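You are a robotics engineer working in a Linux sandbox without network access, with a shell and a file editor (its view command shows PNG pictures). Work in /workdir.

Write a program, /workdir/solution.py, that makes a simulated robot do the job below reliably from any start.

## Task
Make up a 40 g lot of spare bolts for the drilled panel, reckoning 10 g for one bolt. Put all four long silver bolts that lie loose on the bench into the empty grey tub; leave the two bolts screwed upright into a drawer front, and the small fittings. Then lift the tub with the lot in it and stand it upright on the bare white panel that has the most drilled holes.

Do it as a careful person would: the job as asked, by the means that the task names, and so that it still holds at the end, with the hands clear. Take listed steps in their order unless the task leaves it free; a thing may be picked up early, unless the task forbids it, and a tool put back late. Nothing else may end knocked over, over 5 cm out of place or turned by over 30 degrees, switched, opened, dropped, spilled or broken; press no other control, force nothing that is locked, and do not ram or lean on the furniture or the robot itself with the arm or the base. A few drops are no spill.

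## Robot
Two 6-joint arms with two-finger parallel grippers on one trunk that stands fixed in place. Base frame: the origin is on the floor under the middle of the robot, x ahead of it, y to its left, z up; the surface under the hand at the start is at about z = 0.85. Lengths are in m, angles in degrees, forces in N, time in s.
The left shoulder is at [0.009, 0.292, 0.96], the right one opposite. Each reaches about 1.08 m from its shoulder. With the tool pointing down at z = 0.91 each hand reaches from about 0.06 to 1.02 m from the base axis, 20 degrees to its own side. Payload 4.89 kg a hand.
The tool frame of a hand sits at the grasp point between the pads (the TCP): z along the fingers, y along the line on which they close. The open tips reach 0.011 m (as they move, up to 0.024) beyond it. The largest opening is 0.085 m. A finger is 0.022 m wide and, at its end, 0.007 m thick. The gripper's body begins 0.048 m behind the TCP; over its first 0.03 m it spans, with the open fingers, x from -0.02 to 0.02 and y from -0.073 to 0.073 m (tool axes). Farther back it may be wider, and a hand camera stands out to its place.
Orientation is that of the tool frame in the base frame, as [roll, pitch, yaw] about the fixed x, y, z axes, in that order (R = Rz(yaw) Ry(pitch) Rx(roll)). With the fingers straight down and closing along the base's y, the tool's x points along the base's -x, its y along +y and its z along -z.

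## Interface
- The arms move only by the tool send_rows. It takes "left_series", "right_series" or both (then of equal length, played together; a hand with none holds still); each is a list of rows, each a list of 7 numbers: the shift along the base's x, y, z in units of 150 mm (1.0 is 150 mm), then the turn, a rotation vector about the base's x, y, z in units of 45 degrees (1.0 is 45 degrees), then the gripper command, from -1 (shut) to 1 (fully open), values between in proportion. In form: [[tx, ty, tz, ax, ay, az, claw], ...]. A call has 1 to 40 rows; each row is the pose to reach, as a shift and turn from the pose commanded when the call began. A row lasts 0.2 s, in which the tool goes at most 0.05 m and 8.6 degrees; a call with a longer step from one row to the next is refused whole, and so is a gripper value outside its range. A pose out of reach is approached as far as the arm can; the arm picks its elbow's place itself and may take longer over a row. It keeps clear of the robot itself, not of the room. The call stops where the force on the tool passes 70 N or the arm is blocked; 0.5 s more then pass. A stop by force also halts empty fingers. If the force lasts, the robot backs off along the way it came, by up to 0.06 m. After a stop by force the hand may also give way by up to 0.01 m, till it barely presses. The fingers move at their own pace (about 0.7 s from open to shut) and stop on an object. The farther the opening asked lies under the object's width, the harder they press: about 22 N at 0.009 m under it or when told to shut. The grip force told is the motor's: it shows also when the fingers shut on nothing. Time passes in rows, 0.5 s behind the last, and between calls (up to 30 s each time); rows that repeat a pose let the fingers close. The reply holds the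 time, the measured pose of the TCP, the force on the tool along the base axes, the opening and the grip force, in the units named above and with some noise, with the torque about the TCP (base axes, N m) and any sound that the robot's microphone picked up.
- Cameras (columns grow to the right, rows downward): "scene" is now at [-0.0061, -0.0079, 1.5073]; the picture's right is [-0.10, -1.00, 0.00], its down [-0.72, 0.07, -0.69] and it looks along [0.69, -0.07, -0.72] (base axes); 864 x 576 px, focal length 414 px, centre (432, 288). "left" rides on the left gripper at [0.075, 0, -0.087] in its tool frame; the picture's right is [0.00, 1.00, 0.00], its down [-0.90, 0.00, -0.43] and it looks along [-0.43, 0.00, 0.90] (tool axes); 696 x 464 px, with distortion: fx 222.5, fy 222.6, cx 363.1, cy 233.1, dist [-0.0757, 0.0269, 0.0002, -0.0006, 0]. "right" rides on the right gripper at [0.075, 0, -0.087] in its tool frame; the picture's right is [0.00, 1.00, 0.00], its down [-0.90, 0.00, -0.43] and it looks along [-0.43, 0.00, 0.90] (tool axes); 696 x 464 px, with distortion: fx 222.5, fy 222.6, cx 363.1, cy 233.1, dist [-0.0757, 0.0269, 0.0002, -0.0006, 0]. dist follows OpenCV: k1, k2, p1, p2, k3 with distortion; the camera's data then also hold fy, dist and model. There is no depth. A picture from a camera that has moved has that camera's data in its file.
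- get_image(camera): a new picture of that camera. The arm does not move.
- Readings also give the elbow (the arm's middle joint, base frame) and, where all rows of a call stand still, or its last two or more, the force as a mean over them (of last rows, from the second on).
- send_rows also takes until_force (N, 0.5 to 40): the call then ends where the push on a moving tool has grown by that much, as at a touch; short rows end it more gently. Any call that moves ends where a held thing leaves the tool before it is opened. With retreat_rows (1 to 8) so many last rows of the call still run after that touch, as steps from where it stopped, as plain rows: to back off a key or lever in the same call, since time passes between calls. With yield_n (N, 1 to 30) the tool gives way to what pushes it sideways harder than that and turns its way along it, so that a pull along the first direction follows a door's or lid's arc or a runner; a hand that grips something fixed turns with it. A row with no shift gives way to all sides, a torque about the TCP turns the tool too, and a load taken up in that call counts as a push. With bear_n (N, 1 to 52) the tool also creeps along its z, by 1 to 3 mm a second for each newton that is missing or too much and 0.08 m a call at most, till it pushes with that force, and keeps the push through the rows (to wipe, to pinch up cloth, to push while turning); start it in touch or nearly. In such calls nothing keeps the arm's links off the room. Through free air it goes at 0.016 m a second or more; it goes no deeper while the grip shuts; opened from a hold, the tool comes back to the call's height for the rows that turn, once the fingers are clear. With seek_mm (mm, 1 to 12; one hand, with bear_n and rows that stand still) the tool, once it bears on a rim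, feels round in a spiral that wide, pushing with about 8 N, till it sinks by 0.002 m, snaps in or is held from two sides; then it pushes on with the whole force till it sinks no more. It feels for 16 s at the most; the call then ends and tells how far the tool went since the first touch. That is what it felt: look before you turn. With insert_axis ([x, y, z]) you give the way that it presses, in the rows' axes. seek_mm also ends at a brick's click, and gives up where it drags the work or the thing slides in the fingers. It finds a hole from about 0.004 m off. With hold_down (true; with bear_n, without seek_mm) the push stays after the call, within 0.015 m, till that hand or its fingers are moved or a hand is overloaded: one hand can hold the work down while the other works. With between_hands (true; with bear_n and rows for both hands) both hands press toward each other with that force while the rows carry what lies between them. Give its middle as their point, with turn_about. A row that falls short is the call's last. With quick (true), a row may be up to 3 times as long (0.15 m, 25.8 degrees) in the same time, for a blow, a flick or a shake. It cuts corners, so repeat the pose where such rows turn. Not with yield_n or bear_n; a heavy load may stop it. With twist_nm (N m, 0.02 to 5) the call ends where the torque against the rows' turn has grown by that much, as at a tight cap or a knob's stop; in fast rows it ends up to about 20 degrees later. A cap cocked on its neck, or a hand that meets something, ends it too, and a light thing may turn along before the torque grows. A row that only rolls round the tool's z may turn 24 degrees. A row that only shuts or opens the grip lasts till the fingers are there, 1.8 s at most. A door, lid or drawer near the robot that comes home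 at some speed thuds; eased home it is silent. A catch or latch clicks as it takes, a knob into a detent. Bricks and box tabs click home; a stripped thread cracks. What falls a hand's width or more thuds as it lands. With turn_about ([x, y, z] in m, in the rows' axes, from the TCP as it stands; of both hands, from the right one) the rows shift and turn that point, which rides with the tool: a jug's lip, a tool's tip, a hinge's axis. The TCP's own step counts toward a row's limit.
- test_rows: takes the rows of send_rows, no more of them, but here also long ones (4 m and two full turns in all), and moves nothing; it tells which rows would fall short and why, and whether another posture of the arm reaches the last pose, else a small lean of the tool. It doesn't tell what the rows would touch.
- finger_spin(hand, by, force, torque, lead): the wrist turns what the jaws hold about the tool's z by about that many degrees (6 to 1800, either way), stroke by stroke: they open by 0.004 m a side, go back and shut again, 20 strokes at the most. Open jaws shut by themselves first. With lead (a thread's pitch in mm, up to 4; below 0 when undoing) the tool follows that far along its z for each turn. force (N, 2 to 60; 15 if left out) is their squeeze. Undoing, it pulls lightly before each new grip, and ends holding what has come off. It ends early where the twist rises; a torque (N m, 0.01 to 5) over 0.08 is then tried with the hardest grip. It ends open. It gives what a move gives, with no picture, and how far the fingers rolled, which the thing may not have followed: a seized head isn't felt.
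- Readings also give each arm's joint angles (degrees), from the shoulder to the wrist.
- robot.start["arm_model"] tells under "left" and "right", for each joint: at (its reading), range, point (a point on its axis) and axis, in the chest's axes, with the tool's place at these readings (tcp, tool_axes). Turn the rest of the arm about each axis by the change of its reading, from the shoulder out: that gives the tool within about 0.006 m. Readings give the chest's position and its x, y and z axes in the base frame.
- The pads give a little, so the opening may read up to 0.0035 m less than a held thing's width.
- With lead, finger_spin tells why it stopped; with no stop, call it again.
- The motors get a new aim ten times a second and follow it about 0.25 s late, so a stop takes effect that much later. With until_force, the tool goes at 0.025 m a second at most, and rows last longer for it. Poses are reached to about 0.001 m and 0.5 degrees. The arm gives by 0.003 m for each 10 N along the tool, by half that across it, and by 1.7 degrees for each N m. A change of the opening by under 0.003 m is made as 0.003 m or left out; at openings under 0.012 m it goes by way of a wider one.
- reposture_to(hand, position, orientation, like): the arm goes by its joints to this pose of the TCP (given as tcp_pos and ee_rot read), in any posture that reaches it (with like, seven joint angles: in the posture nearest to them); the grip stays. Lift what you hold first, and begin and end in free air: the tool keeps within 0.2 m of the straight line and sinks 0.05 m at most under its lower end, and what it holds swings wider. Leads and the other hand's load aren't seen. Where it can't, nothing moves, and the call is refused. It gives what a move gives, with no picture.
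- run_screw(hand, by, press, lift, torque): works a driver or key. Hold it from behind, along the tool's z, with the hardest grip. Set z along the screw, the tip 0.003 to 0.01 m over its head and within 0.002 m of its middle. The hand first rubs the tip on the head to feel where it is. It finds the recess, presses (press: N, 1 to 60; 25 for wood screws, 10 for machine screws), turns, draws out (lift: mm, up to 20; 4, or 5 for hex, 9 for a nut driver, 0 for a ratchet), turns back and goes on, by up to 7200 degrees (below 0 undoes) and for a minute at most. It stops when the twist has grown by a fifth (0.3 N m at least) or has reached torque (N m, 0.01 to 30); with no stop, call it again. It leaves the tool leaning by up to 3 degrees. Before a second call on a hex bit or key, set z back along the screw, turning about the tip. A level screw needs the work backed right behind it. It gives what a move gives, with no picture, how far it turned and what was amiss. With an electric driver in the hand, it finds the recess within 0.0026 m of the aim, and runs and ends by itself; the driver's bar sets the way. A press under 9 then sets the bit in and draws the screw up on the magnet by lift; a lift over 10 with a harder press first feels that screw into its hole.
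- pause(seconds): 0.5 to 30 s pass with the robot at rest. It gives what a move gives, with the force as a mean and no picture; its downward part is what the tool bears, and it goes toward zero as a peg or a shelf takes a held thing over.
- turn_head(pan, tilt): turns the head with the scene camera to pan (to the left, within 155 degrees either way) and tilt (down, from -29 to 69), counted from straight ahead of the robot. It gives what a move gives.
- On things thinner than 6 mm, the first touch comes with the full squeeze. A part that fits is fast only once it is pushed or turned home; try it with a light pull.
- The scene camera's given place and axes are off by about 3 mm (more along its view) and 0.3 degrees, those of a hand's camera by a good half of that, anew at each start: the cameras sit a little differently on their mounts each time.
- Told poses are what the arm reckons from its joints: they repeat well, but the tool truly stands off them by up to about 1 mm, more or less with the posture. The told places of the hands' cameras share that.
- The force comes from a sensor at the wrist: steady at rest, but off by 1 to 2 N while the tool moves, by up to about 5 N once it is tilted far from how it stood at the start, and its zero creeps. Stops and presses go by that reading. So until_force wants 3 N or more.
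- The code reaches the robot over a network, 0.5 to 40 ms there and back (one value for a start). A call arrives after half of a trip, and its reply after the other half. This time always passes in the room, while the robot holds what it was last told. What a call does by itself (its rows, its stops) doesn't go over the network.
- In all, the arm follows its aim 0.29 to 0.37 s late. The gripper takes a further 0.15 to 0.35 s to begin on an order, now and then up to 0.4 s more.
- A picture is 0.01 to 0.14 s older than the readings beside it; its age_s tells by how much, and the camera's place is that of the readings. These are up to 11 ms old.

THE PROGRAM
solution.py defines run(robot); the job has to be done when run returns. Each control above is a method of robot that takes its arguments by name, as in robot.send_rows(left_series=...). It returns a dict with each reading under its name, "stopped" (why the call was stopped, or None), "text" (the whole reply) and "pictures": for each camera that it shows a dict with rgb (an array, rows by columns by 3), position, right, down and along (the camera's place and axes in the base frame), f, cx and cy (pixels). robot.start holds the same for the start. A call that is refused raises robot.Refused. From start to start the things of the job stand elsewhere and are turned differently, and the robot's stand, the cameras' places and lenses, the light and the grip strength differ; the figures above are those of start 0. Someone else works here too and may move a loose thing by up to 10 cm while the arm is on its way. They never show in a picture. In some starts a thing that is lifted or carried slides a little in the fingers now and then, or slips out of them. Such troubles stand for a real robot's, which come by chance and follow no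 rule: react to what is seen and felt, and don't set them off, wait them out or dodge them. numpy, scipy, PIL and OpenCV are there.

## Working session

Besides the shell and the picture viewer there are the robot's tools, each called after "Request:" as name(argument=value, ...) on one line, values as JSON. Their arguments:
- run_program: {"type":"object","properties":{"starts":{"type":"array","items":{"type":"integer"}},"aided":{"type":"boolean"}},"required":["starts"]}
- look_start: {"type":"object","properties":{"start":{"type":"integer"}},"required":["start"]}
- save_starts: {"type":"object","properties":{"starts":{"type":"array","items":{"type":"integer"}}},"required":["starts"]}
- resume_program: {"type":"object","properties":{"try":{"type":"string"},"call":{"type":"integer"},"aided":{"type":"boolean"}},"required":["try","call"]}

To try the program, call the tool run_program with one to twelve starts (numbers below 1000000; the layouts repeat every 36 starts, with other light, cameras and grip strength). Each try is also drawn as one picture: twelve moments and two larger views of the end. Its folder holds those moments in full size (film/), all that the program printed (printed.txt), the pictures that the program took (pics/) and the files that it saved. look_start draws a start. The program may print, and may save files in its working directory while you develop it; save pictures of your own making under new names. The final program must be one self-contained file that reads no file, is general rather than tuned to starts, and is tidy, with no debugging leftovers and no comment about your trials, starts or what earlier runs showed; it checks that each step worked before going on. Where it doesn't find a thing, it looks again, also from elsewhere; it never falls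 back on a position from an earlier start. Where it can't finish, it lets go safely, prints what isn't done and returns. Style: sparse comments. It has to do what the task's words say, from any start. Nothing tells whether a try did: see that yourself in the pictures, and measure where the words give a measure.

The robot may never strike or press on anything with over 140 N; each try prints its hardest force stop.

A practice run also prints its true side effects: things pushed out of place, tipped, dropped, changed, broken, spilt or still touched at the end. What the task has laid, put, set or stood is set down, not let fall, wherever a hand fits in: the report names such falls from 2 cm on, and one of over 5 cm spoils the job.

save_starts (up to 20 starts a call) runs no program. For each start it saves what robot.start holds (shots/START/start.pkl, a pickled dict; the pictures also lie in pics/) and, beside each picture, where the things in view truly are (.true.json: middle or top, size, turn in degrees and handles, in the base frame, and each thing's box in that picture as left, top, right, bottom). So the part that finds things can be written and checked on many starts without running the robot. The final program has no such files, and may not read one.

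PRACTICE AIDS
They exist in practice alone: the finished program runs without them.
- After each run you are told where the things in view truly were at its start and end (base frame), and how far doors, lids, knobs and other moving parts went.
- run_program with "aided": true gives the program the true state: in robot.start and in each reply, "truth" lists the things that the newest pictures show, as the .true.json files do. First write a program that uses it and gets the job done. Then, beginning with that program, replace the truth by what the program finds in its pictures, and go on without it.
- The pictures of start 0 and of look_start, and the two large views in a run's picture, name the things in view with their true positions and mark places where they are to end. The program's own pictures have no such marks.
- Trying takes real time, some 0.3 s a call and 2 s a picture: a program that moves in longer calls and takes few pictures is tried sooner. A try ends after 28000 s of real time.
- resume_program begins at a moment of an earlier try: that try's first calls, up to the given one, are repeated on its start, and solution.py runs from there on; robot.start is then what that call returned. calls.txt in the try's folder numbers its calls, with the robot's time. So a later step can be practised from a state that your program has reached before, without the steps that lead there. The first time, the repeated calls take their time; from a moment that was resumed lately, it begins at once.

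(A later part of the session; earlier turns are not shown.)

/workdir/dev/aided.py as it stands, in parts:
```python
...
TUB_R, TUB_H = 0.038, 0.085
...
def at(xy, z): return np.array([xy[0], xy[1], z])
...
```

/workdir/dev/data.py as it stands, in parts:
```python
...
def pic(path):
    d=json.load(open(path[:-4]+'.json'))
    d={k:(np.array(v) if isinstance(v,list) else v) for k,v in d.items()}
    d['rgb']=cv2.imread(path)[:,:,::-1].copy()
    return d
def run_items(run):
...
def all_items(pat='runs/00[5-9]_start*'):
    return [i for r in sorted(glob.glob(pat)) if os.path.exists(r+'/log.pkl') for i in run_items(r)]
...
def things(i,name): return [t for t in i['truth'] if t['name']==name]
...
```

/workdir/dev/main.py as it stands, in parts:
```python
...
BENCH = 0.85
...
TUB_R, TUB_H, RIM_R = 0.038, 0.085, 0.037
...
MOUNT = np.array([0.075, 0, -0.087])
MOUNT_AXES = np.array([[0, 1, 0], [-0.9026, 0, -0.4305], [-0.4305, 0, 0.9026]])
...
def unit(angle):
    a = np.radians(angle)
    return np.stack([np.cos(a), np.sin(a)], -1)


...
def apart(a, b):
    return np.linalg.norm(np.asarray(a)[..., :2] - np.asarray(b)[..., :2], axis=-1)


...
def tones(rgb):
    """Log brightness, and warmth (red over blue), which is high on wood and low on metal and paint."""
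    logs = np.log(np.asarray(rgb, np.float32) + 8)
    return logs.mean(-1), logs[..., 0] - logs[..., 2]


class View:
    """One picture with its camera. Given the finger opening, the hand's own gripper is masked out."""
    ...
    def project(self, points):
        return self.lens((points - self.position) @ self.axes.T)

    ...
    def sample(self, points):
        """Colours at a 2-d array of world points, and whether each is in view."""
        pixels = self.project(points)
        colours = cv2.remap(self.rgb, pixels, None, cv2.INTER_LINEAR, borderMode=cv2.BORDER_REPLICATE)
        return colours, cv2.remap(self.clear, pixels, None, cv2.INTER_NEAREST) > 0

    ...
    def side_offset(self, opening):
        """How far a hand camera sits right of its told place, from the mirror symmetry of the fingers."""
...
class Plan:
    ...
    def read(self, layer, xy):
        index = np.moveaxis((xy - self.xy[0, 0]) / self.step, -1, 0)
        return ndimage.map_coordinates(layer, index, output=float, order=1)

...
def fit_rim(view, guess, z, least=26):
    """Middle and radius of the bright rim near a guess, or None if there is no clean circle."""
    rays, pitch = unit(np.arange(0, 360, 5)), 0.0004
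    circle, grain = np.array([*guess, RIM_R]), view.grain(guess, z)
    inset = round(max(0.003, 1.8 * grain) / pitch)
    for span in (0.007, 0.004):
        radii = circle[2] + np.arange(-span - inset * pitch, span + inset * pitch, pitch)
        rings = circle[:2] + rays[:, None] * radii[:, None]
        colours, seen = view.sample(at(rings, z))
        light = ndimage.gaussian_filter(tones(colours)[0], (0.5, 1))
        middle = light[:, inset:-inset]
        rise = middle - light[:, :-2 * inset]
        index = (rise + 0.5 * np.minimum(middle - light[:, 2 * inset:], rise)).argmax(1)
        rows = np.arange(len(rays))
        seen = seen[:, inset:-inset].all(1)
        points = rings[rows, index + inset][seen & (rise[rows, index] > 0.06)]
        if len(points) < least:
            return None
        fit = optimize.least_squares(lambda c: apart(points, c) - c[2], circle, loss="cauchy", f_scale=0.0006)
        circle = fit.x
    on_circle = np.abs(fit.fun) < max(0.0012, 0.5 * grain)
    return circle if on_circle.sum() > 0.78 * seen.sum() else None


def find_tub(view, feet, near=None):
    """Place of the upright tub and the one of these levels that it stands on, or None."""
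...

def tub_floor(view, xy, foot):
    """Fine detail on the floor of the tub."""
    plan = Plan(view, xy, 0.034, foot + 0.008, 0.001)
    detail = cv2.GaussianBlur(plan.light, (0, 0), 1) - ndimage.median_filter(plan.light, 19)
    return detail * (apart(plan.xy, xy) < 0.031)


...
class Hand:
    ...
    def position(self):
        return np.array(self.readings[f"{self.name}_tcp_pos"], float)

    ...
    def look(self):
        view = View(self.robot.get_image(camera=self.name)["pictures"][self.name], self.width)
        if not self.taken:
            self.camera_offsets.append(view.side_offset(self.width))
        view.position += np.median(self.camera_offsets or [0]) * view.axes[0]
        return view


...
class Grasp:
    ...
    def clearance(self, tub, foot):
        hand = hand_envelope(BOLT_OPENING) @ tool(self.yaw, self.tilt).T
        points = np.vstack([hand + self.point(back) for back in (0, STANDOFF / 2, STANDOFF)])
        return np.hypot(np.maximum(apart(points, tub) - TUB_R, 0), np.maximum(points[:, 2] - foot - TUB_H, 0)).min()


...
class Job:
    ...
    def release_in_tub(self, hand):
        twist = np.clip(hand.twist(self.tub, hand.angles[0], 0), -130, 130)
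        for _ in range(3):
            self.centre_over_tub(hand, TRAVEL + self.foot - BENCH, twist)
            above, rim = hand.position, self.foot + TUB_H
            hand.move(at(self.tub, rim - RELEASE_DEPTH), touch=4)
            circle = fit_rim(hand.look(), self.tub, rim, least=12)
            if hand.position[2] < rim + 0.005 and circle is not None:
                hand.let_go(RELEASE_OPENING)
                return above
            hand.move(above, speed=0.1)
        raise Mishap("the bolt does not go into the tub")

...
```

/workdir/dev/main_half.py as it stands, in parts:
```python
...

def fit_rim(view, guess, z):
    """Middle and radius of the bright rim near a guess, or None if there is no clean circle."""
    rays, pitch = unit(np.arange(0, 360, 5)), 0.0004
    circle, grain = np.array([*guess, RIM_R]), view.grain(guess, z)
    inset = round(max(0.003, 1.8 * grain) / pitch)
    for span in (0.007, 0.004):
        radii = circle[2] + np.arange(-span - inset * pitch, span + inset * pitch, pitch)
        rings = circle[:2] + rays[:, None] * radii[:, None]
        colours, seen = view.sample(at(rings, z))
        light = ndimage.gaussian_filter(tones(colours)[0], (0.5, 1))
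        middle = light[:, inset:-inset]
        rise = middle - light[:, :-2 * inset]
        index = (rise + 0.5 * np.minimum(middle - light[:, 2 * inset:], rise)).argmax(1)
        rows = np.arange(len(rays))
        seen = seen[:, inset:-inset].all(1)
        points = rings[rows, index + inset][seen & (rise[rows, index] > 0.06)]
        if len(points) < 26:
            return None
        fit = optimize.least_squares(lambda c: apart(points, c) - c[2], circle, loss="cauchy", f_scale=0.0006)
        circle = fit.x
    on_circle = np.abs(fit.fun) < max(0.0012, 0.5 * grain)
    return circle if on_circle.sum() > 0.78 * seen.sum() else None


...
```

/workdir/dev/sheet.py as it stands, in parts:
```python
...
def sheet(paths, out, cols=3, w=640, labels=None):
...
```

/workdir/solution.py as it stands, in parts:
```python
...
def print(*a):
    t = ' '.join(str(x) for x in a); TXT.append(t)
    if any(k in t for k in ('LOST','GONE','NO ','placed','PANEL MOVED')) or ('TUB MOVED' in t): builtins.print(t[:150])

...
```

```bash
cd /workdir && cat > dev/trace.py <<'EOF'


# ======== dev tracing (not part of the final file)
import pickle, sys, time, traceback
TXT, LOG, FLOORS, NOW = [], [], [], {}
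def note(*a): TXT.append(' '.join(str(x) for x in a))
def r3(x): return np.round(np.asarray(x, float), 4).tolist()
def true_of(name): return [t for t in NOW.get('truth', []) if t['name'] == name]
class Spy:
    def __init__(s, robot): s.r, s.start, s.Refused, s.n = robot, robot.start, robot.Refused, 0
    def __getattr__(s, name):
        def call(**kw):
            for hook in HOOKS: kw = hook(s, name, kw) or kw
            r = getattr(s.r, name)(**kw); s.n += 1
            if name == 'get_image':
                NOW['truth'] = r.get('truth', [])
                f = sys._getframe(1); names = []
                while f and len(names) < 4: names.append(f.f_code.co_name); f = f.f_back
                names = [n for n in names if n not in ('look', 'head_view', 'wrapped', 'call')]
                cam = kw['camera']
                LOG.append(dict(tag=names[0], cam=cam, opening=NOW.get(cam + '_grip_width'), reply={k: v for k, v in r.items() if k != 'pictures'}))
                note(f'#{s.n} picture {cam} {names[0]}')
            else:
                NOW.update({k: v for k, v in r.items() if k not in ('pictures', 'truth')})
                if name == 'send_rows':
                    h = 'left' if 'left_series' in kw else 'right'
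                    extra = [l for l in r['text'].split('\n') if l.split(':')[0] not in r]
                    note(f"#{s.n} {r['time_s']:.1f} {h} n{len(kw[h+'_series'])} {kw.get('until_force','')} P{r[h+'_tcp_pos']} R{r[h+'_ee_rot']} F{r[h+'_force']} w{r[h+'_grip_width']} J{r[h+'_joint angles']}", r['stopped'] or '', extra or '')
                else: note(f'#{s.n}', name, kw)
            return r
        return call
HOOKS = []
def traced(cls, name, say):
    old = getattr(cls, name)
    def wrapped(self, *a, **k):
        try: out = old(self, *a, **k)
        except (Mishap, Unfinished) as e:
            note(f'   !! {name}: {e!r}'); raise
        note(f'   {name}:', say(self, a, out)); return out
    setattr(cls, name, wrapped)
def err(xy, name):
    ts = true_of(name)
    if not ts or xy is None: return ''
    t = min(ts, key=lambda t: apart(t['centre'], xy))
    return f"err{np.round((np.asarray(xy) - t['centre'][:2]) * 1000, 1).tolist()} yaw{t['yaw']} tilt{t.get('tilt')}"
traced(Job, 'spot_tub', lambda s, a, o: f"{o} {None if s.tub is None else r3(s.tub)} {s.foot} {err(s.tub, 'glue tub')}")
traced(Job, 'spot_panel', lambda s, a, o: f"{o} " + (f"{r3(s.panel.xy)} a{s.panel.angle} h{s.panel.holes} {err(s.panel.xy, 'drilled panel')}" if s.panel else ''))
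traced(Job, 'spot_bolts', lambda s, a, o: [f"{r3(b.xy)} a{b.angle:.0f} d{b.doubt:.2f} {err(b.xy, 'spare cam bolt')}" for b in o])
traced(Job, 'inspect', lambda s, a, o: o)
traced(Job, 'take_bolt', lambda s, a, o: f"{a[0].hand.name} turn{a[0].turn} tilt{a[0].tilt} gap{a[0].clearance(s.tub, s.foot):.3f} w{a[0].hand.width}")
traced(Job, 'release_in_tub', lambda s, a, o: 'ok')
traced(Job, 'tub_has_gained', lambda s, a, o: f"{o} sure{s.sure} likely{s.likely}")
traced(Job, 'shift_tub', lambda s, a, o: r3(s.tub))
traced(Job, 'place_tub', lambda s, a, o: o)
traced(Job, 'recover', lambda s, a, o: f"sure{s.sure} likely{s.likely}")
traced(Job, 'search', lambda s, a, o: o)
_fc = floor_change
def floor_change(a, b):
    o = _fc(a, b); FLOORS.append((a, b)); note('   floor change', o); return o
_fr = fit_rim
def fit_rim(view, guess, z, least=26):
    o = _fr(view, guess, z, least)
    if least != 26: note('   rim at bottom', None if o is None else r3(o - [*guess, RIM_R]))
    return o
_run = run
def run(robot):
    t = time.process_time()
    try: _run(Spy(robot))
    except Exception: note(traceback.format_exc()); raise
    finally:
        note('cpu', time.process_time() - t)
        open('log.txt', 'w').write('\n'.join(TXT))
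        pickle.dump(dict(start={k: v for k, v in robot.start.items() if k != 'pictures'}, log=LOG, floors=FLOORS), open('log.pkl', 'wb'))
EOF
cat > dev/mk.sh <<'EOF'
#!/bin/bash
cd /workdir; cat dev/main.py dev/trace.py "$@" > solution.py; python -c "import solution"
EOF
chmod +x dev/mk.sh; dev/mk.sh
cat > dev/t1.py <<'EOF'
import sys; sys.path.insert(0,'dev')
from data import *; from main import *
it=all_items()
np.set_printoptions(precision=1,suppress=True,linewidth=170)
# rim at the bottom, and sign of the side offset
out=[]
for i in it:
    if i['tag']=='tub_in':
        v=View(pic(i['path']),0.006); T=things(i,'glue tub')
        if not T: continue
        xy=np.array(T[0]['centre'][:2]); c=fit_rim(v,xy,0.935,12)
        out.append((None if c is None else np.round((c-[*xy,RIM_R])*1000,1).tolist(),[fit_rim(v,xy+d,0.935,12) is not None for d in 0.03*unit(np.arange(0,360,90))].count(True)))
print(out)
for i in it:
    if i['tag']=='tub_open':
        v=View(pic(i['path']),0.085); xy=np.array(things(i,'glue tub')[0]['centre'][:2]); o=v.side_offset(0.085)
        a=find_tub(v,(BENCH,))[0]; v.position+=o*v.axes[0]; b=find_tub(v,(BENCH,))[0]
        print(round(o*1000,1),(a-xy)@v.axes[0,:2]*1000,(b-xy)@v.axes[0,:2]*1000)
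EOF
python dev/t1.py
```

```text
[(None, 0), ([-1.6, 1.5, 0.1], 0), ([-1.8, -1.1, 0.2], 0), (None, 0), ([3.1, -3.2, 3.6], 0), ([5.2, -0.0, 4.6], 0), ([1.5, 4.1, 3.7], 0), ([-3.9, 3.4, 3.7], 0), ([-1.9, 1.8, -1.2], 0), ([-1.4, -0.1, -0.1], 0), ([-2.6, -1.6, -1.5], 0), ([0.3, -0.5, -0.6], 0), ([0.6, -0.2, 1.5], 0), ([-0.3, -1.5, 1.9], 0), (None, 0), ([-1.9, 3.2, 3.0], 0), ([1.5, -2.8, 1.2], 0), ([2.9, -0.8, 1.1], 0), ([-1.8, 0.9, 0.3], 0), ([0.2, -1.4, 0.4], 0), ([-2.2, -0.3, 1.4], 0), (None, 0), (None, 0), ([3.0, 2.3, 2.2], 0), ([2.0, 2.0, 0.0], 0), ([0.3, 2.0, -0.5], 0), ([-0.5, 1.8, 0.6], 0), ([0.4, -1.2, 0.9], 0), ([-2.5, -2.8, 3.1], 0), (None, 0), ([-0.1, -0.5, 0.2], 0), ([0.4, -1.8, -0.9], 0), ([1.8, 1.3, -0.1], 0), (None, 0), (None, 0), ([2.3, 0.8, 2.4], 0), ([0.5, 1.7, 1.5], 0), ([-2.0, 3.1, 2.7], 0)]
1.4 -0.9608876769214488 0.4390645311292502
-0.4 0.8584397364448446 0.4584100001149935
-0.2 0.7046144839763564 0.5085448326987505
-0.6 1.7072195126247316 1.1072665800151764
0.6 -1.0108535872098305 -0.41082125702800615
0.6 -0.44266848188177527 0.1573525303254314
2.2 -3.1927501461379806 -0.9925844905941906
-1.0 1.8197134559997696 0.8197877594770608
0.8 -0.7116071540732088 0.08839078166574318
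-0.0 0.8019157458186683 0.8019157458186683
```

```bash
cd /workdir && cat > dev/t2.py <<'EOF'
import sys; sys.path.insert(0,'dev')
from data import *; from main import *; from sheet import *
it=[i for i in all_items() if i['tag']=='tub_in' and things(i,'glue tub')]
ims=[]
for k in (0,3,4,14,21,29):
    i=it[k]; v=View(pic(i['path']),0.006); xy=np.array(things(i,'glue tub')[0]['centre'][:2])
    im=v.rgb[:,:,::-1].astype(np.uint8).copy(); im[v.clear==0]=im[v.clear==0]//2+np.uint8([40,0,0])
    for p in v.project(at(xy+RIM_R*unit(np.arange(0,360,10)),0.935)): cv2.circle(im,(int(p[0]),int(p[1])),1,(0,0,255),-1)
    ims.append(im)
sheet(ims,'dev/s1.png',cols=3,w=640)
EOF
python dev/t2.py
```

```text
(no output)
```

View /workdir/dev/s1.png

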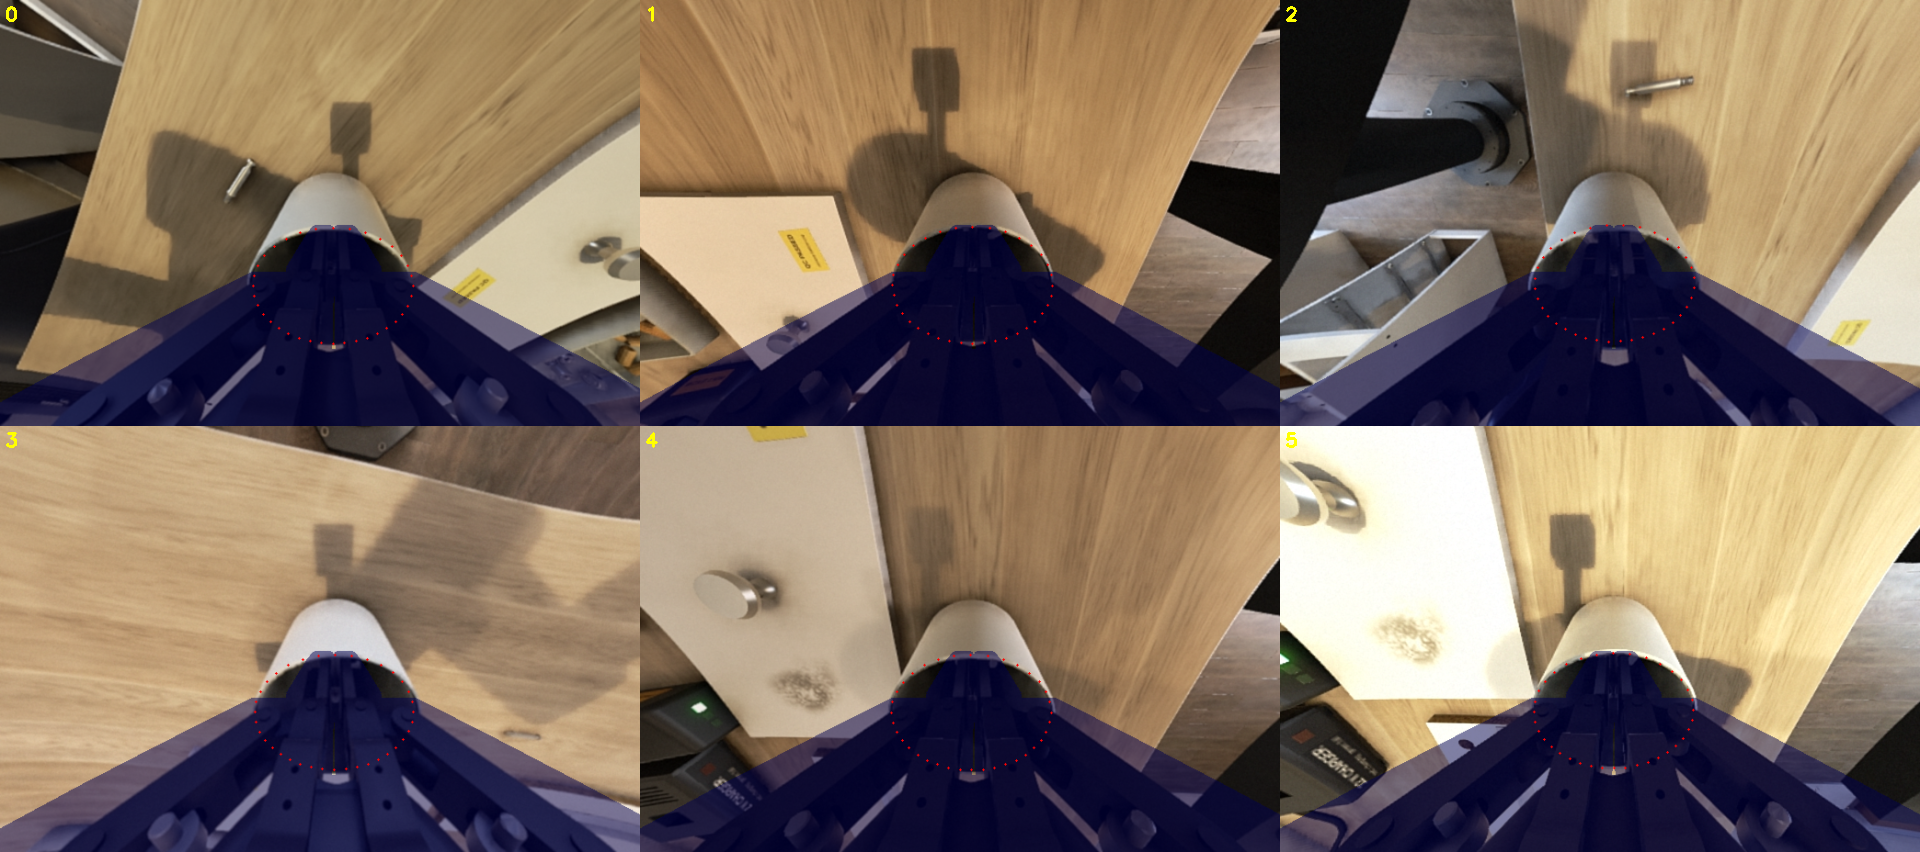

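```bash
cd /workdir && python - <<'EOF'
s=open('dev/main.py').read()
s=s.replace('''def fit_rim(view, guess, z, least=26):''','''def fit_rim(view, guess, z):''').replace("if len(points) < least:","if len(points) < 26:")
s=s.replace('''def tub_floor(view, xy, foot):''','''def rim_surrounds(view, xy, z):
    """Whether the bright rim, with the dark inside within it, shows round fingers that are in the tub."""
    colours, seen = view.sample(at(xy + unit(np.arange(0, 360, 5))[:, None] * [[0.031], [RIM_R + 0.003]], z))
    light = tones(colours)[0][seen.all(1)]
    return len(light) > 3 and np.percentile(light[:, 1] - light[:, 0], 25) > 0.25


def tub_floor(view, xy, foot):''')
s=s.replace('''            circle = fit_rim(hand.look(), self.tub, rim, least=12)
            if hand.position[2] < rim + 0.005 and circle is not None:
''','''            if hand.position[2] < rim + 0.005 and rim_surrounds(hand.look(), self.tub, rim):
''')
open('dev/main.py','w').write(s)
t=open('dev/trace.py').read()
a=t.index('_fr = fit_rim'); b=t.index('_run = run')
t=t[:a]+'''_fr = rim_surrounds
def rim_surrounds(view, xy, z):
    colours, seen = view.sample(at(xy + unit(np.arange(0, 360, 5))[:, None] * [[0.031], [RIM_R + 0.003]], z))
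    light = tones(colours)[0][seen.all(1)]
    o = _fr(view, xy, z); note('   rim at bottom', o, len(light), np.percentile(light[:, 1] - light[:, 0], 25) if len(light) else None); return o
'''+t[b:]
open('dev/trace.py','w').write(t)
EOF
cat > dev/t1.py <<'EOF'
import sys; sys.path.insert(0,'dev')
from data import *; from main import *
def f(v,xy,z):
    colours, seen = v.sample(at(xy + unit(np.arange(0, 360, 5))[:, None] * [[0.031], [RIM_R + 0.003]], z))
    light = tones(colours)[0][seen.all(1)]
    return len(light),round(float(np.percentile(light[:, 1] - light[:, 0], 25)),2)
A=[];B=[]
for i in all_items():
    if i['tag'] in('tub_in','tub_above','bolt_hover'):
        v=View(pic(i['path']),0.006); xy=(v.position-MOUNT@MOUNT_AXES.T@v.axes)
        if i['tag']=='tub_in': A.append(f(v,xy[:2],0.935))
        elif i['tag']=='tub_above': B.append(f(v,xy[:2],xy[2]+0.019))
print(sorted(A,key=lambda a:a[1])); print(sorted(B,key=lambda a:a[1])[-8:])
EOF
python dev/t1.py; dev/mk.sh
```

```text
[(15, 0.66), (15, 0.7), (15, 0.75), (15, 0.76), (15, 0.79), (15, 0.82), (15, 0.84), (15, 0.87), (15, 0.87), (15, 0.93), (15, 0.93), (15, 0.95), (15, 0.96), (15, 0.97), (15, 0.97), (15, 0.99), (15, 1.0), (15, 1.01), (15, 1.02), (15, 1.04), (15, 1.06), (15, 1.07), (15, 1.07), (15, 1.08), (15, 1.09), (15, 1.1), (15, 1.17), (15, 1.18), (15, 1.21), (15, 1.24), (15, 1.25), (15, 1.26), (15, 1.3), (17, 1.32), (15, 1.35), (15, 1.46), (15, 1.47), (15, 1.5)]
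[(15, -0.04), (15, -0.03), (15, -0.03), (15, -0.03), (15, -0.03), (15, -0.02), (15, -0.02), (15, -0.01)]
```

Request:
run_program(starts=[0,13], aided=true)

```text
start 0: the program ran to its end; ended at 204 s after 110 calls; force stops 0; side effects: none; picture: runs/007_start0/film.png
truly, at the start (base frame, m): spare cam bolt middle [0.6, -0.138, 0.853], turned 180.0 degrees; glue tub middle [0.674, -0.115, 0.893], turned -8.0 degrees; spare cam bolt middle [0.692, -0.221, 0.853], turned -140.0 degrees; spare cam bolt middle [0.588, 0.148, 0.853], turned -80.0 degrees; spare cam bolt middle [0.7, 0.222, 0.853], turned 180.0 degrees; drilled panel middle [0.75, -0.428, 0.857], turned 107.0 degrees
truly, at the end (base frame, m): glue tub middle [0.748, -0.428, 0.908], turned -35.0 degrees; spare cam bolt middle [0.745, -0.438, 0.878], turned 120.0 degrees; drilled panel middle [0.75, -0.428, 0.857], turned 107.0 degrees
truly, parts that move: right bench drawer slides from 0 (shut) to 380 (open) mm: 0 at the start, 0 to 0 on the way, 0 at the end; side panel runner roller turns from 0 (shut) to 360 (open) degrees: 0 at the start, 0 to 0 on the way, 0 at the end
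Done: the tub with the four bolts stands on the drilled panel.

start 13: the program ran to its end; ended at 217 s after 125 calls; force stops 0; side effects: none; picture: runs/007_start13/film.png
truly, at the start (base frame, m): spare cam bolt middle [0.592, 0.327, 0.853], turned -135.0 degrees; glue tub middle [0.453, 0.496, 0.893], turned 53.0 degrees; spare cam bolt middle [0.716, 0.334, 0.853], turned -95.0 degrees; spare cam bolt middle [0.382, 0.521, 0.853], turned -35.0 degrees; spare cam bolt middle [0.409, 0.652, 0.853], turned -135.0 degrees; drilled panel middle [0.916, 0.323, 0.857], turned 128.0 degrees; side panel runner roller middle [0.497, 0.73, 0.868], turned to 0.0 degrees (shut 0.0, open 360.0); drawer knob middle [0.673, 0.624, 0.871], turned -44.0 degrees; inspection sticker middle [0.713, 0.522, 0.862], turned -38.0 degrees
truly, at the end (base frame, m): spare cam bolt middle [0.923, 0.318, 0.872], turned -149.0 degrees; glue tub middle [0.916, 0.322, 0.908], turned 37.0 degrees; spare cam bolt middle [0.914, 0.328, 0.877], turned -62.0 degrees; spare cam bolt middle [0.922, 0.315, 0.877], turned 136.0 degrees; drilled panel middle [0.916, 0.323, 0.857], turned 128.0 degrees
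truly, parts that move: side panel runner roller turns from 0 (shut) to 360 (open) degrees: 0 at the start, 0 to 0 on the way, 0 at the end; right bench drawer slides from 0 (shut) to 380 (open) mm: 0 at the start, 0 to 0 on the way, 0 at the end; screwdriver bit turns from 0 (shut) to 360 (open) degrees: 0 at the start, 0 to 0 on the way, 0 at the end; clutch collar turns from 0 (shut) to 315 (open) degrees: 315 at the start, 315 to 315 on the way, 315 at the end
Done: the tub with the four bolts stands on the drilled panel.
```

```bash
cd /workdir && grep -v "^#" runs/007_start0/log.txt | cut -c1-260; echo; grep -v "^#" runs/007_start13/log.txt | cut -c1-260
```

```text
   spot_tub: True [0.667, -0.1146] 0.85 err[-7.0, 0.4] yaw-8.0 tilt0
   spot_panel: True [0.7396, -0.4244] a108 h7 err[-10.4, 3.6] yaw107.0 tilt0
   spot_bolts: ['[0.5948, -0.1363] a91 d0.32 err[-5.2, 1.7] yaw180.0 tilt90', '[0.6849, -0.2189] a129 d0.53 err[-7.1, 2.1] yaw-140.0 tilt90', '[0.6943, 0.2193] a91 d0.34 err[-5.7, -2.7] yaw180.0 tilt90', '[0.5842, 0.1454] a11 d0.38 err[-3.8, -2.6] yaw-80.0 til
   search: True
   spot_tub: True [0.6728, -0.1151] 0.85 err[-1.2, -0.1] yaw-8.0 tilt0
   spot_tub: True [0.673, -0.115] 0.85 err[-1.0, 0.0] yaw-8.0 tilt0
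   tub_has_gained: False sure0 likely0
   spot_tub: True [0.6727, -0.1145] 0.85 err[-1.3, 0.5] yaw-8.0 tilt0
   spot_bolts: ['[0.6895, -0.2202] a133 d0.53 err[-2.5, 0.8] yaw-140.0 tilt90', '[0.5986, -0.1368] a87 d0.32 err[-1.4, 1.2] yaw180.0 tilt90']
   inspect: True
   spot_tub: True [0.6737, -0.1143] 0.85 err[-0.3, 0.7] yaw-8.0 tilt0
   spot_bolts: ['[0.5997, -0.1368] a89 d0.32 err[-0.3, 1.2] yaw180.0 tilt90']
   take_bolt: right turn180 tilt35 gap0.010 w0.0061
   spot_tub: True [0.6728, -0.1146] 0.85 err[-1.2, 0.4] yaw-8.0 tilt0
   rim at bottom True 13 1.1793132
   release_in_tub: ok
   spot_tub: True [0.673, -0.1155] 0.85 err[-1.0, 0.5] yaw-8.0 tilt0
   floor change 114
   tub_has_gained: True sure0 likely1
   spot_tub: True [0.6728, -0.1155] 0.85 err[-1.2, 0.5] yaw-8.0 tilt0
   spot_bolts: ['[0.6908, -0.2211] a127 d0.53 err[-1.2, -0.1] yaw-140.0 tilt90']
   inspect: True
   spot_tub: True [0.6726, -0.1145] 0.85 err[-1.4, 1.5] yaw-8.0 tilt0
   spot_bolts: ['[0.6905, -0.22] a131 d0.31 err[-1.5, 1.0] yaw-140.0 tilt90']
   take_bolt: right turn180 tilt35 gap0.054 w0.0061
   spot_tub: True [0.673, -0.1156] 0.85 err[-1.0, 0.4] yaw-8.0 tilt0
   rim at bottom True 13 0.7984288
   release_in_tub: ok
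   spot_tub: True [0.6735, -0.1163] 0.85 err[-0.5, 0.7] yaw-8.0 tilt0
   floor change 106
   tub_has_gained: True sure1 likely1
   spot_tub: False [0.6735, -0.1163] 0.85 err[-0.5, 0.7] yaw-8.0 tilt0
   spot_bolts: ['[0.5868, 0.1467] a11 d0.38 err[-1.2, -1.3] yaw-80.0 tilt90']
   inspect: True
   spot_tub: False [0.6735, -0.1163] 0.85 err[-0.5, 0.7] yaw-8.0 tilt0
   spot_bolts: ['[0.5858, 0.1472] a11 d0.35 err[-2.2, -0.8] yaw-80.0 tilt90']
   take_bolt: left turn0 tilt35 gap0.167 w0.0061
   spot_tub: True [0.6731, -0.1169] 0.85 err[-0.9, 0.1] yaw-8.0 tilt0
   rim at bottom True 13 1.4528372
   release_in_tub: ok
   spot_tub: True [0.6733, -0.1164] 0.85 err[-0.7, 0.6] yaw-8.0 tilt0
   floor change 300
   tub_has_gained: True sure2 likely1
   spot_tub: False [0.6733, -0.1164] 0.85 err[-0.7, 0.6] yaw-8.0 tilt0
   spot_bolts: ['[0.6992, 0.2217] a93 d0.34 err[-0.8, -0.3] yaw180.0 tilt90']
   inspect: True
   spot_tub: False [0.6733, -0.1164] 0.85 err[-0.7, 0.6] yaw-8.0 tilt0
   spot_bolts: ['[0.6991, 0.2206] a99 d0.34 err[-0.9, -1.4] yaw180.0 tilt90']
   take_bolt: left turn180 tilt35 gap0.156 w0.0061
   spot_tub: True [0.673, -0.1161] 0.85 err[-1.0, 0.9] yaw-8.0 tilt0
   rim at bottom True 16 1.243929
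   release_in_tub: ok
   spot_tub: True [0.6736, -0.1162] 0.85 err[-0.4, 0.8] yaw-8.0 tilt0
   floor change 282
   tub_has_gained: True sure3 likely1
   spot_tub: True [0.6736, -0.1162] 0.85 err[-0.4, 0.8] yaw-8.0 tilt0
   spot_panel: True [0.7396, -0.4244] a108 h7 err[-10.4, 3.6] yaw107.0 tilt0
   spot_bolts: []
   search: True
   spot_tub: False [0.6736, -0.1162] 0.85 err[-0.4, 0.8] yaw-8.0 tilt0
   spot_panel: True [0.7476, -0.4284] a108 h7 err[-2.4, -0.4] yaw107.0 tilt0
   spot_tub: True [0.6734, -0.1158] 0.85 err[-0.6, 1.2] yaw-8.0 tilt0
   spot_panel: True [0.7476, -0.4284] a105 h3 err[-2.4, -0.4] yaw107.0 tilt0
   spot_tub: True [0.7471, -0.428] 0.865 err[-0.9, -0.0] yaw-35.0 tilt0
   spot_panel: True [0.7476, -0.4284] a108 h4 err[-2.4, -0.4] yaw107.0 tilt0
   place_tub: True
cpu 19.820124717000002

   spot_tub: True [0.4565, 0.4971] 0.85 err[3.5, 1.1] yaw53.0 tilt0
   spot_panel: True [0.9226, 0.325] a126 h7 err[6.6, 2.0] yaw128.0 tilt0
   spot_bolts: ['[0.5969, 0.3291] a135 d0.24 err[4.9, 2.1] yaw-135.0 tilt90', '[0.7229, 0.3368] a175 d0.47 err[6.9, 2.8] yaw-95.0 tilt90', '[0.4125, 0.6535] a133 d0.31 err[3.5, 1.5] yaw-135.0 tilt90', '[0.3861, 0.5199] a53 d0.42 err[4.1, -1.1] yaw-35.0 tilt90'
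   search: True
   spot_tub: True [0.4541, 0.4968] 0.85 err[1.1, 0.8] yaw53.0 tilt0
   spot_tub: True [0.4538, 0.4965] 0.85 err[0.8, 0.5] yaw53.0 tilt0
   tub_has_gained: False sure0 likely0
   spot_tub: True [0.4538, 0.4965] 0.85 err[0.8, 0.5] yaw53.0 tilt0
   spot_bolts: ['[0.3841, 0.5214] a59 d0.42 err[2.1, 0.4] yaw-35.0 tilt90', '[0.4114, 0.654] a135 d0.22 err[2.4, 2.0] yaw-135.0 tilt90']
   inspect: True
   spot_tub: True [0.4538, 0.4965] 0.85 err[0.8, 0.5] yaw53.0 tilt0
   spot_panel: True [0.9227, 0.3248] a126 h6 err[6.7, 1.8] yaw128.0 tilt0
   spot_bolts: ['[0.5966, 0.3293] a135 d0.24 err[4.6, 2.3] yaw-135.0 tilt90', '[0.7223, 0.3366] a177 d0.40 err[6.3, 2.6] yaw-95.0 tilt90', '[0.4119, 0.654] a133 d0.22 err[2.9, 2.0] yaw-135.0 tilt90', '[0.3864, 0.5201] a55 d0.40 err[4.4, -0.9] yaw-35.0 tilt90']
   search: True
   spot_tub: True [0.5042, 0.461] 0.85 err[-1.8, 2.0] yaw55.0 tilt0
   spot_tub: True [0.5241, 0.4473] 0.85 err[3.1, -0.7] yaw55.0 tilt0
   spot_tub: True [0.524, 0.447] 0.85 err[3.0, -1.0] yaw55.0 tilt0
   spot_tub: True [0.4983, 0.4003] 0.85 err[0.3, 0.3] yaw49.0 tilt0
   floor change 422
   tub_has_gained: True sure0 likely0
   shift_tub: [0.4983, 0.4003]
   spot_tub: True [0.5235, 0.3828] 0.85 err[25.5, -17.2] yaw49.0 tilt0
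   spot_bolts: ['[0.5928, 0.3266] a135 d0.24 err[0.8, -0.4] yaw-135.0 tilt90', '[0.7189, 0.3325] a173 d0.40 err[2.9, -1.5] yaw-95.0 tilt90']
   inspect: True
   spot_tub: True [0.4989, 0.399] 0.85 err[0.9, -1.0] yaw49.0 tilt0
   spot_bolts: ['[0.5931, 0.3262] a135 d0.24 err[1.1, -0.8] yaw-135.0 tilt90']
   take_bolt: left turn180 tilt35 gap0.073 w0.006
   spot_tub: True [0.4989, 0.3988] 0.85 err[0.9, -1.2] yaw49.0 tilt0
   rim at bottom True 14 1.0762873
   release_in_tub: ok
   spot_tub: True [0.4988, 0.3994] 0.85 err[0.8, 0.4] yaw50.0 tilt0
   floor change 508
   tub_has_gained: True sure0 likely1
   spot_tub: True [0.4988, 0.3994] 0.85 err[0.8, 0.4] yaw50.0 tilt0
   spot_bolts: ['[0.3835, 0.5215] a57 d0.40 err[1.5, 0.5] yaw-35.0 tilt90']
   inspect: True
   spot_tub: True [0.4992, 0.3995] 0.85 err[1.2, 0.5] yaw50.0 tilt0
   spot_bolts: ['[0.3822, 0.5216] a55 d0.27 err[0.2, 0.6] yaw-35.0 tilt90']
   take_bolt: left turn0 tilt35 gap0.075 w0.006
   spot_tub: True [0.5004, 0.3999] 0.85 err[2.4, 0.9] yaw50.0 tilt0
   rim at bottom True 17 1.1806505
   release_in_tub: ok
   spot_tub: True [0.4994, 0.3998] 0.85 err[1.4, 0.8] yaw50.0 tilt0
   floor change 500
   tub_has_gained: True sure1 likely1
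   spot_tub: False [0.4994, 0.3998] 0.85 err[1.4, 0.8] yaw50.0 tilt0
   spot_tub: True [0.4994, 0.3998] 0.85 err[1.4, 0.8] yaw50.0 tilt0
   spot_bolts: ['[0.7189, 0.3323] a177 d0.40 err[2.9, -1.7] yaw-95.0 tilt90']
   inspect: True
   spot_tub: False [0.4994, 0.3998] 0.85 err[1.4, 0.8] yaw50.0 tilt0
   spot_bolts: ['[0.7175, 0.3327] a175 d0.23 err[1.5, -1.3] yaw-95.0 tilt90']
   take_bolt: left turn180 tilt25 gap0.178 w0.006
   spot_tub: True [0.5002, 0.399] 0.85 err[2.2, 0.0] yaw50.0 tilt0
   rim at bottom True 17 1.1263015
   release_in_tub: ok
   spot_tub: True [0.4989, 0.3997] 0.85 err[0.9, 0.7] yaw50.0 tilt0
   floor change 366
   tub_has_gained: True sure2 likely1
   spot_tub: False [0.4989, 0.3997] 0.85 err[0.9, 0.7] yaw50.0 tilt0
   spot_bolts: ['[0.4092, 0.6537] a137 d0.22 err[0.2, 1.7] yaw-135.0 tilt90']
   inspect: True
   spot_tub: False [0.4989, 0.3997] 0.85 err[0.9, 0.7] yaw50.0 tilt0
   spot_bolts: ['[0.4092, 0.6529] a139 d0.22 err[0.2, 0.9] yaw-135.0 tilt90']
   take_bolt: left turn0 tilt35 gap0.216 w0.006
   spot_tub: True [0.4981, 0.3993] 0.85 err[0.1, 0.3] yaw50.0 tilt0
   rim at bottom True 14 1.1541576
   release_in_tub: ok
   spot_tub: True [0.4989, 0.3998] 0.85 err[0.9, 0.8] yaw50.0 tilt0
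   floor change 491
   tub_has_gained: True sure3 likely1
   spot_tub: True [0.4989, 0.3998] 0.85 err[0.9, 0.8] yaw50.0 tilt0
   spot_panel: True [0.9227, 0.325] a126 h7 err[6.7, 2.0] yaw128.0 tilt0
   spot_bolts: []
   search: True
   spot_tub: False [0.4989, 0.3998] 0.85 err[0.9, 0.8] yaw50.0 tilt0
   spot_panel: True [0.9187, 0.321] a129 h6 err[2.7, -2.0] yaw128.0 tilt0
   spot_tub: True [0.5007, 0.3993] 0.85 err[2.7, 0.3] yaw50.0 tilt0
   spot_panel: True [0.9187, 0.321] a126 h3 err[2.7, -2.0] yaw128.0 tilt0
   spot_tub: True [0.918, 0.3217] 0.865 err[2.0, -0.3] yaw37.0 tilt0
   spot_panel: True [0.9187, 0.321] a126 h3 err[2.7, -2.0] yaw128.0 tilt0
   place_tub: True
cpu 27.739437328
```

View /workdir/runs/007_start13/film.png

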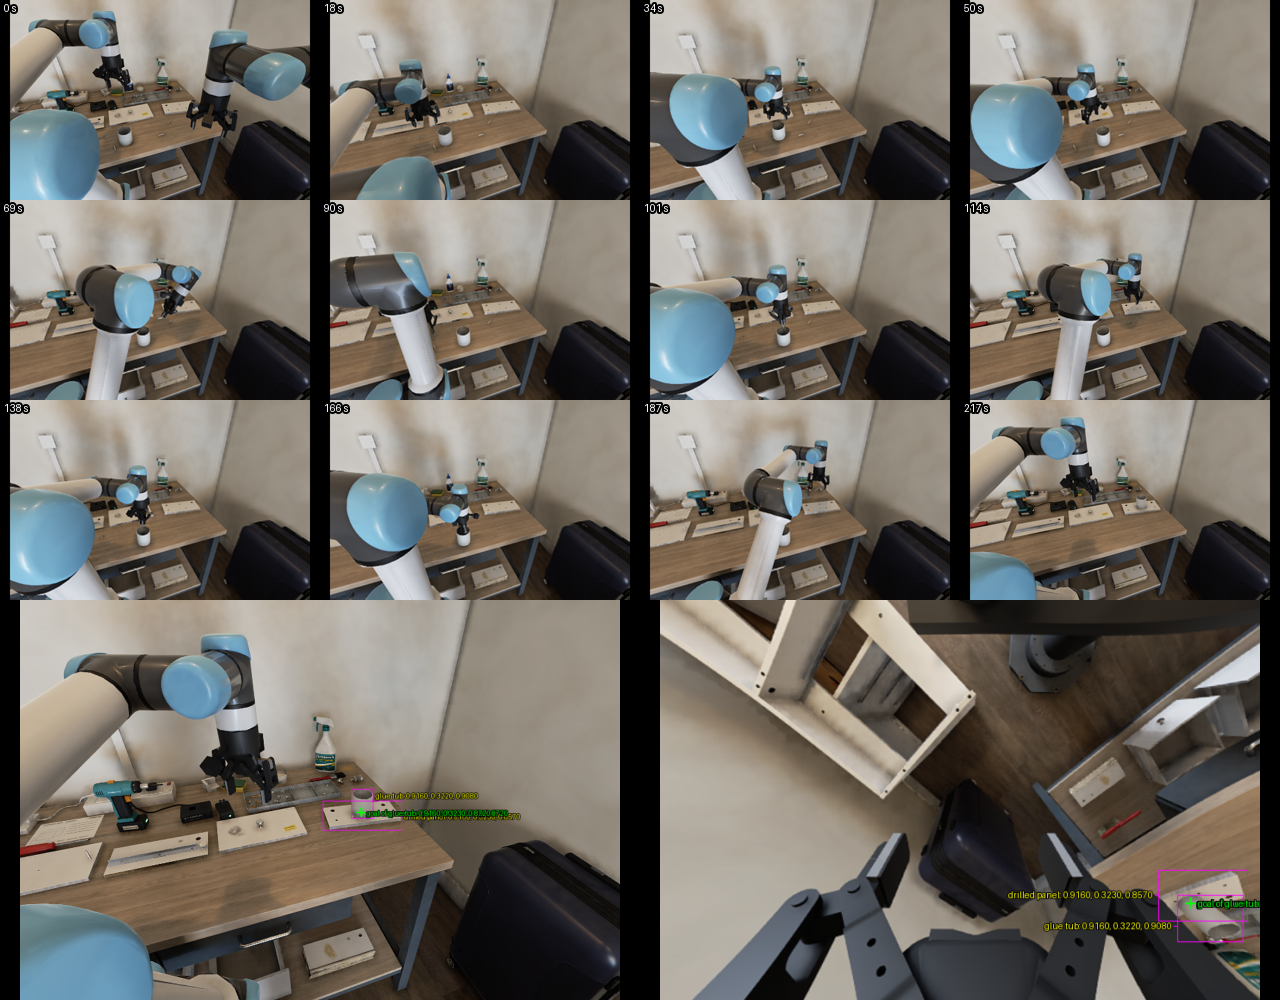

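```bash
cd /workdir && grep -n "err\[25.5" -B3 runs/007_start13/log.txt | cut -c1-220; cat > dev/t3.py <<'EOF'
import sys; sys.path.insert(0,'dev')
from data import *; from main import *; from sheet import *
import glob
cases=[(sys.argv[1],0.05,np.array([0.4983,0.4003])),('runs/006_start8/pics/093_left.png',0.02,None)]
ims=[]
for p,o,near in cases:
    v=View(pic(p),o); im=v.rgb[:,:,::-1].astype(np.uint8).copy(); im[v.clear==0]=im[v.clear==0]//2+np.uint8([40,0,0])
    f=find_tub(v,(BENCH,PANEL_TOP),near); print(f,fit_rim(v,f[0],f[1]+TUB_H))
    for q in v.project(at(f[0]+RIM_R*unit(np.arange(0,360,10)),f[1]+TUB_H)): cv2.circle(im,(int(q[0]),int(q[1])),1,(0,0,255),-1)
    ims.append(im)
sheet(ims,'dev/s1.png',cols=2,w=696)
EOF
n=$(grep "err\[25.5" -B1 runs/007_start13/log.txt | head -1 | sed 's/#\([0-9]*\).*/\1/'); ls runs/007_start13/pics | grep $(printf %03d $n); python dev/t3.py runs/007_start13/pics/$(printf %03d $n)_left.png
```

```text
50-   shift_tub: [0.4983, 0.4003]
51-#30 54.5 left n18  P[0.6362, 0.2896, 1.0102] R[179.6, 0.0, 135.1] F[-0.3, 0.0, -0.9] w0.0504 J[-0.2, 13.8, 0.0, 94.2, 108.3, 90.3, -45.2]  
52-#31 picture left inspect
53:   spot_tub: True [0.5235, 0.3828] 0.85 err[25.5, -17.2] yaw49.0 tilt0Traceback (most recent call last):
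  File "/workdir/dev/t3.py", line 7, in <module>
    v=View(pic(p),o); im=v.rgb[:,:,::-1].astype(np.uint8).copy(); im[v.clear==0]=im[v.clear==0]//2+np.uint8([40,0,0])
           ~~~^^^
  File "/workdir/dev/data.py", line 3, in pic
    d=json.load(open(path[:-4]+'.json'))
                ~~~~^^^^^^^^^^^^^^^^^^^
FileNotFoundError: [Errno 2] No such file or directory: 'runs/007_start13/pics/031_left.json'
```

View /workdir/dev/s1.png

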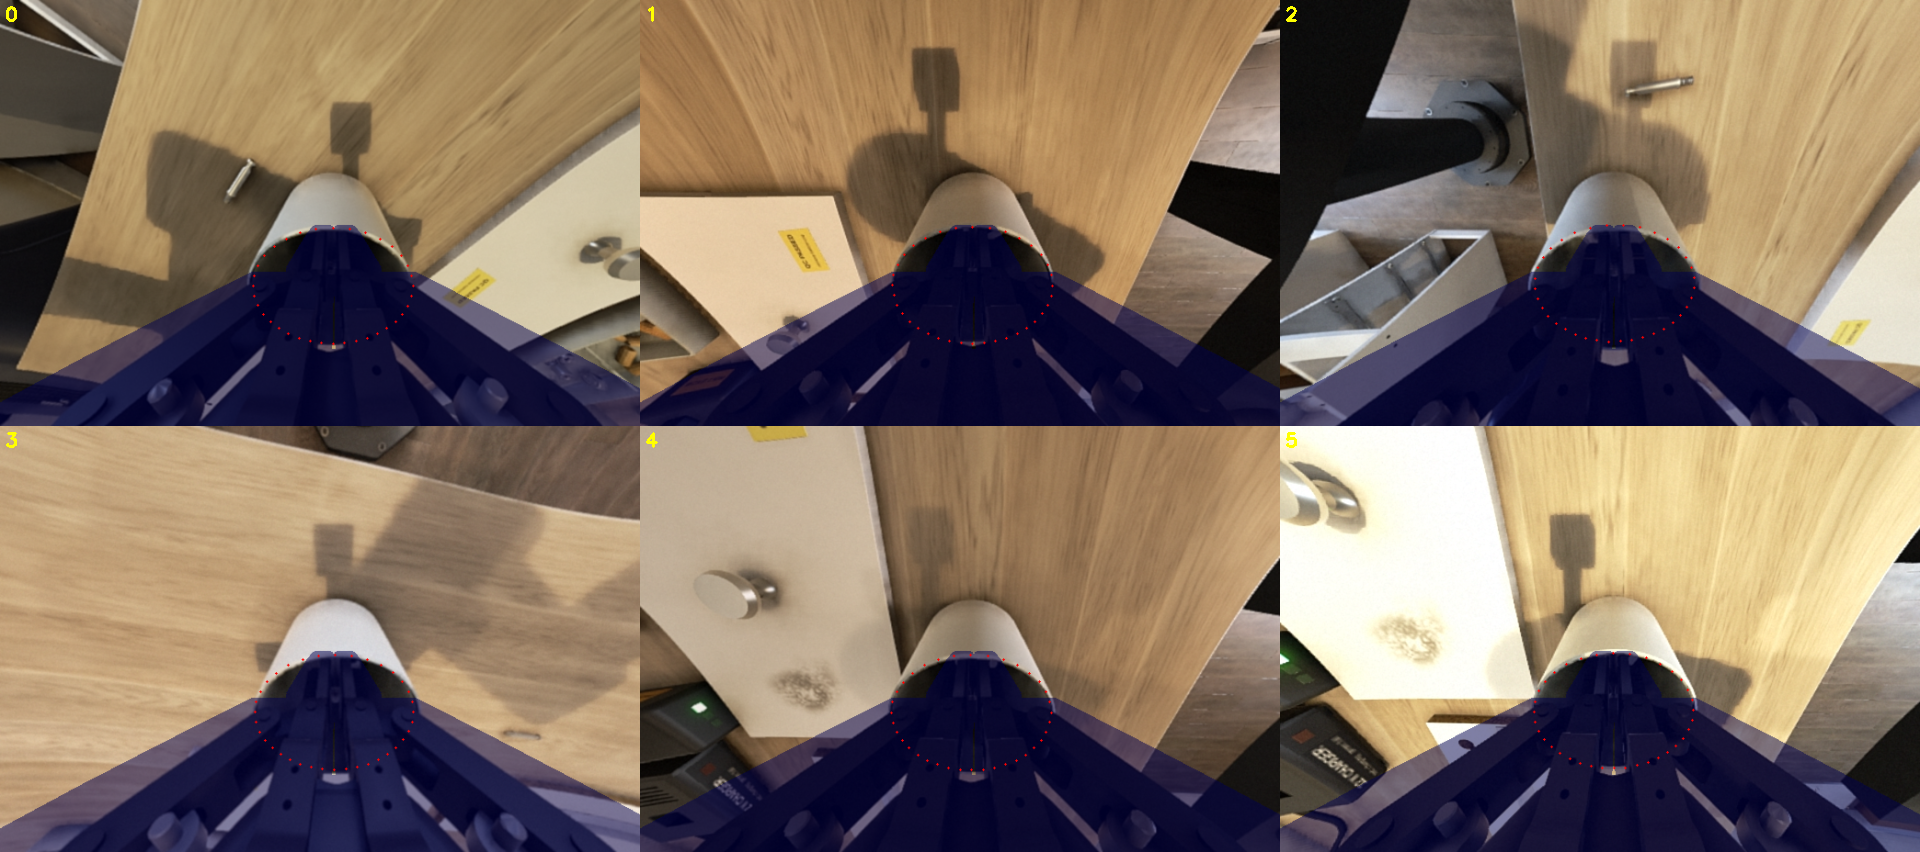

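```bash
cd /workdir && ls runs/007_start13/pics | grep png | head -16 | tr '\n' ' '; grep "picture" runs/007_start13/log.txt | head -12 | tr '\n' ' '; p=$(python - <<'EOF'
import sys; sys.path.insert(0,'dev')
from data import *
it=run_items('runs/007_start13')
print([i['path'] for i in it if i['tag']=='inspect'][1])
EOF
); echo $p; python dev/t3.py $p
```

```text
000_left.png 000_right.png 000_scene.png 003_scene.png 007_left.png 009_left.png 012_left.png 015_scene.png 019_left.png 021_left.png 024_left.png 036_left.png 038_left.png 042_left.png 051_left.png 054_left.png #3 picture scene search #6 picture left centre_over_tub #8 picture left centre_over_tub #10 picture left look_over #13 picture scene search #16 picture left centre_over_tub #18 picture left centre_over_tub #20 picture left centre_over_tub #29 picture left centre_over_tub #31 picture left inspect #34 picture left take_bolt #41 picture left centre_over_tub runs/007_start13/pics/061_left.png
(array([0.49977586, 0.39861085]), 0.85) [0.49975698 0.39862553 0.03720399]
(array([0.19182428, 0.60260448]), 0.85) None
```

```bash
cd /workdir && sed -i 's/print(f,fit_rim(v,f\[0\],f\[1\]+TUB_H))/print(f,fit_rim(v,f[0],f[1]+TUB_H),v.position)/' dev/t3.py && python dev/t3.py runs/007_start13/pics/038_left.png
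```

```text
(array([0.52305942, 0.38240151]), 0.85) [0.52311386 0.38237046 0.03423611] [0.5832 0.3422 1.0982]
(array([0.19182428, 0.60260448]), 0.85) None [0.3066 0.7551 1.0482]
```

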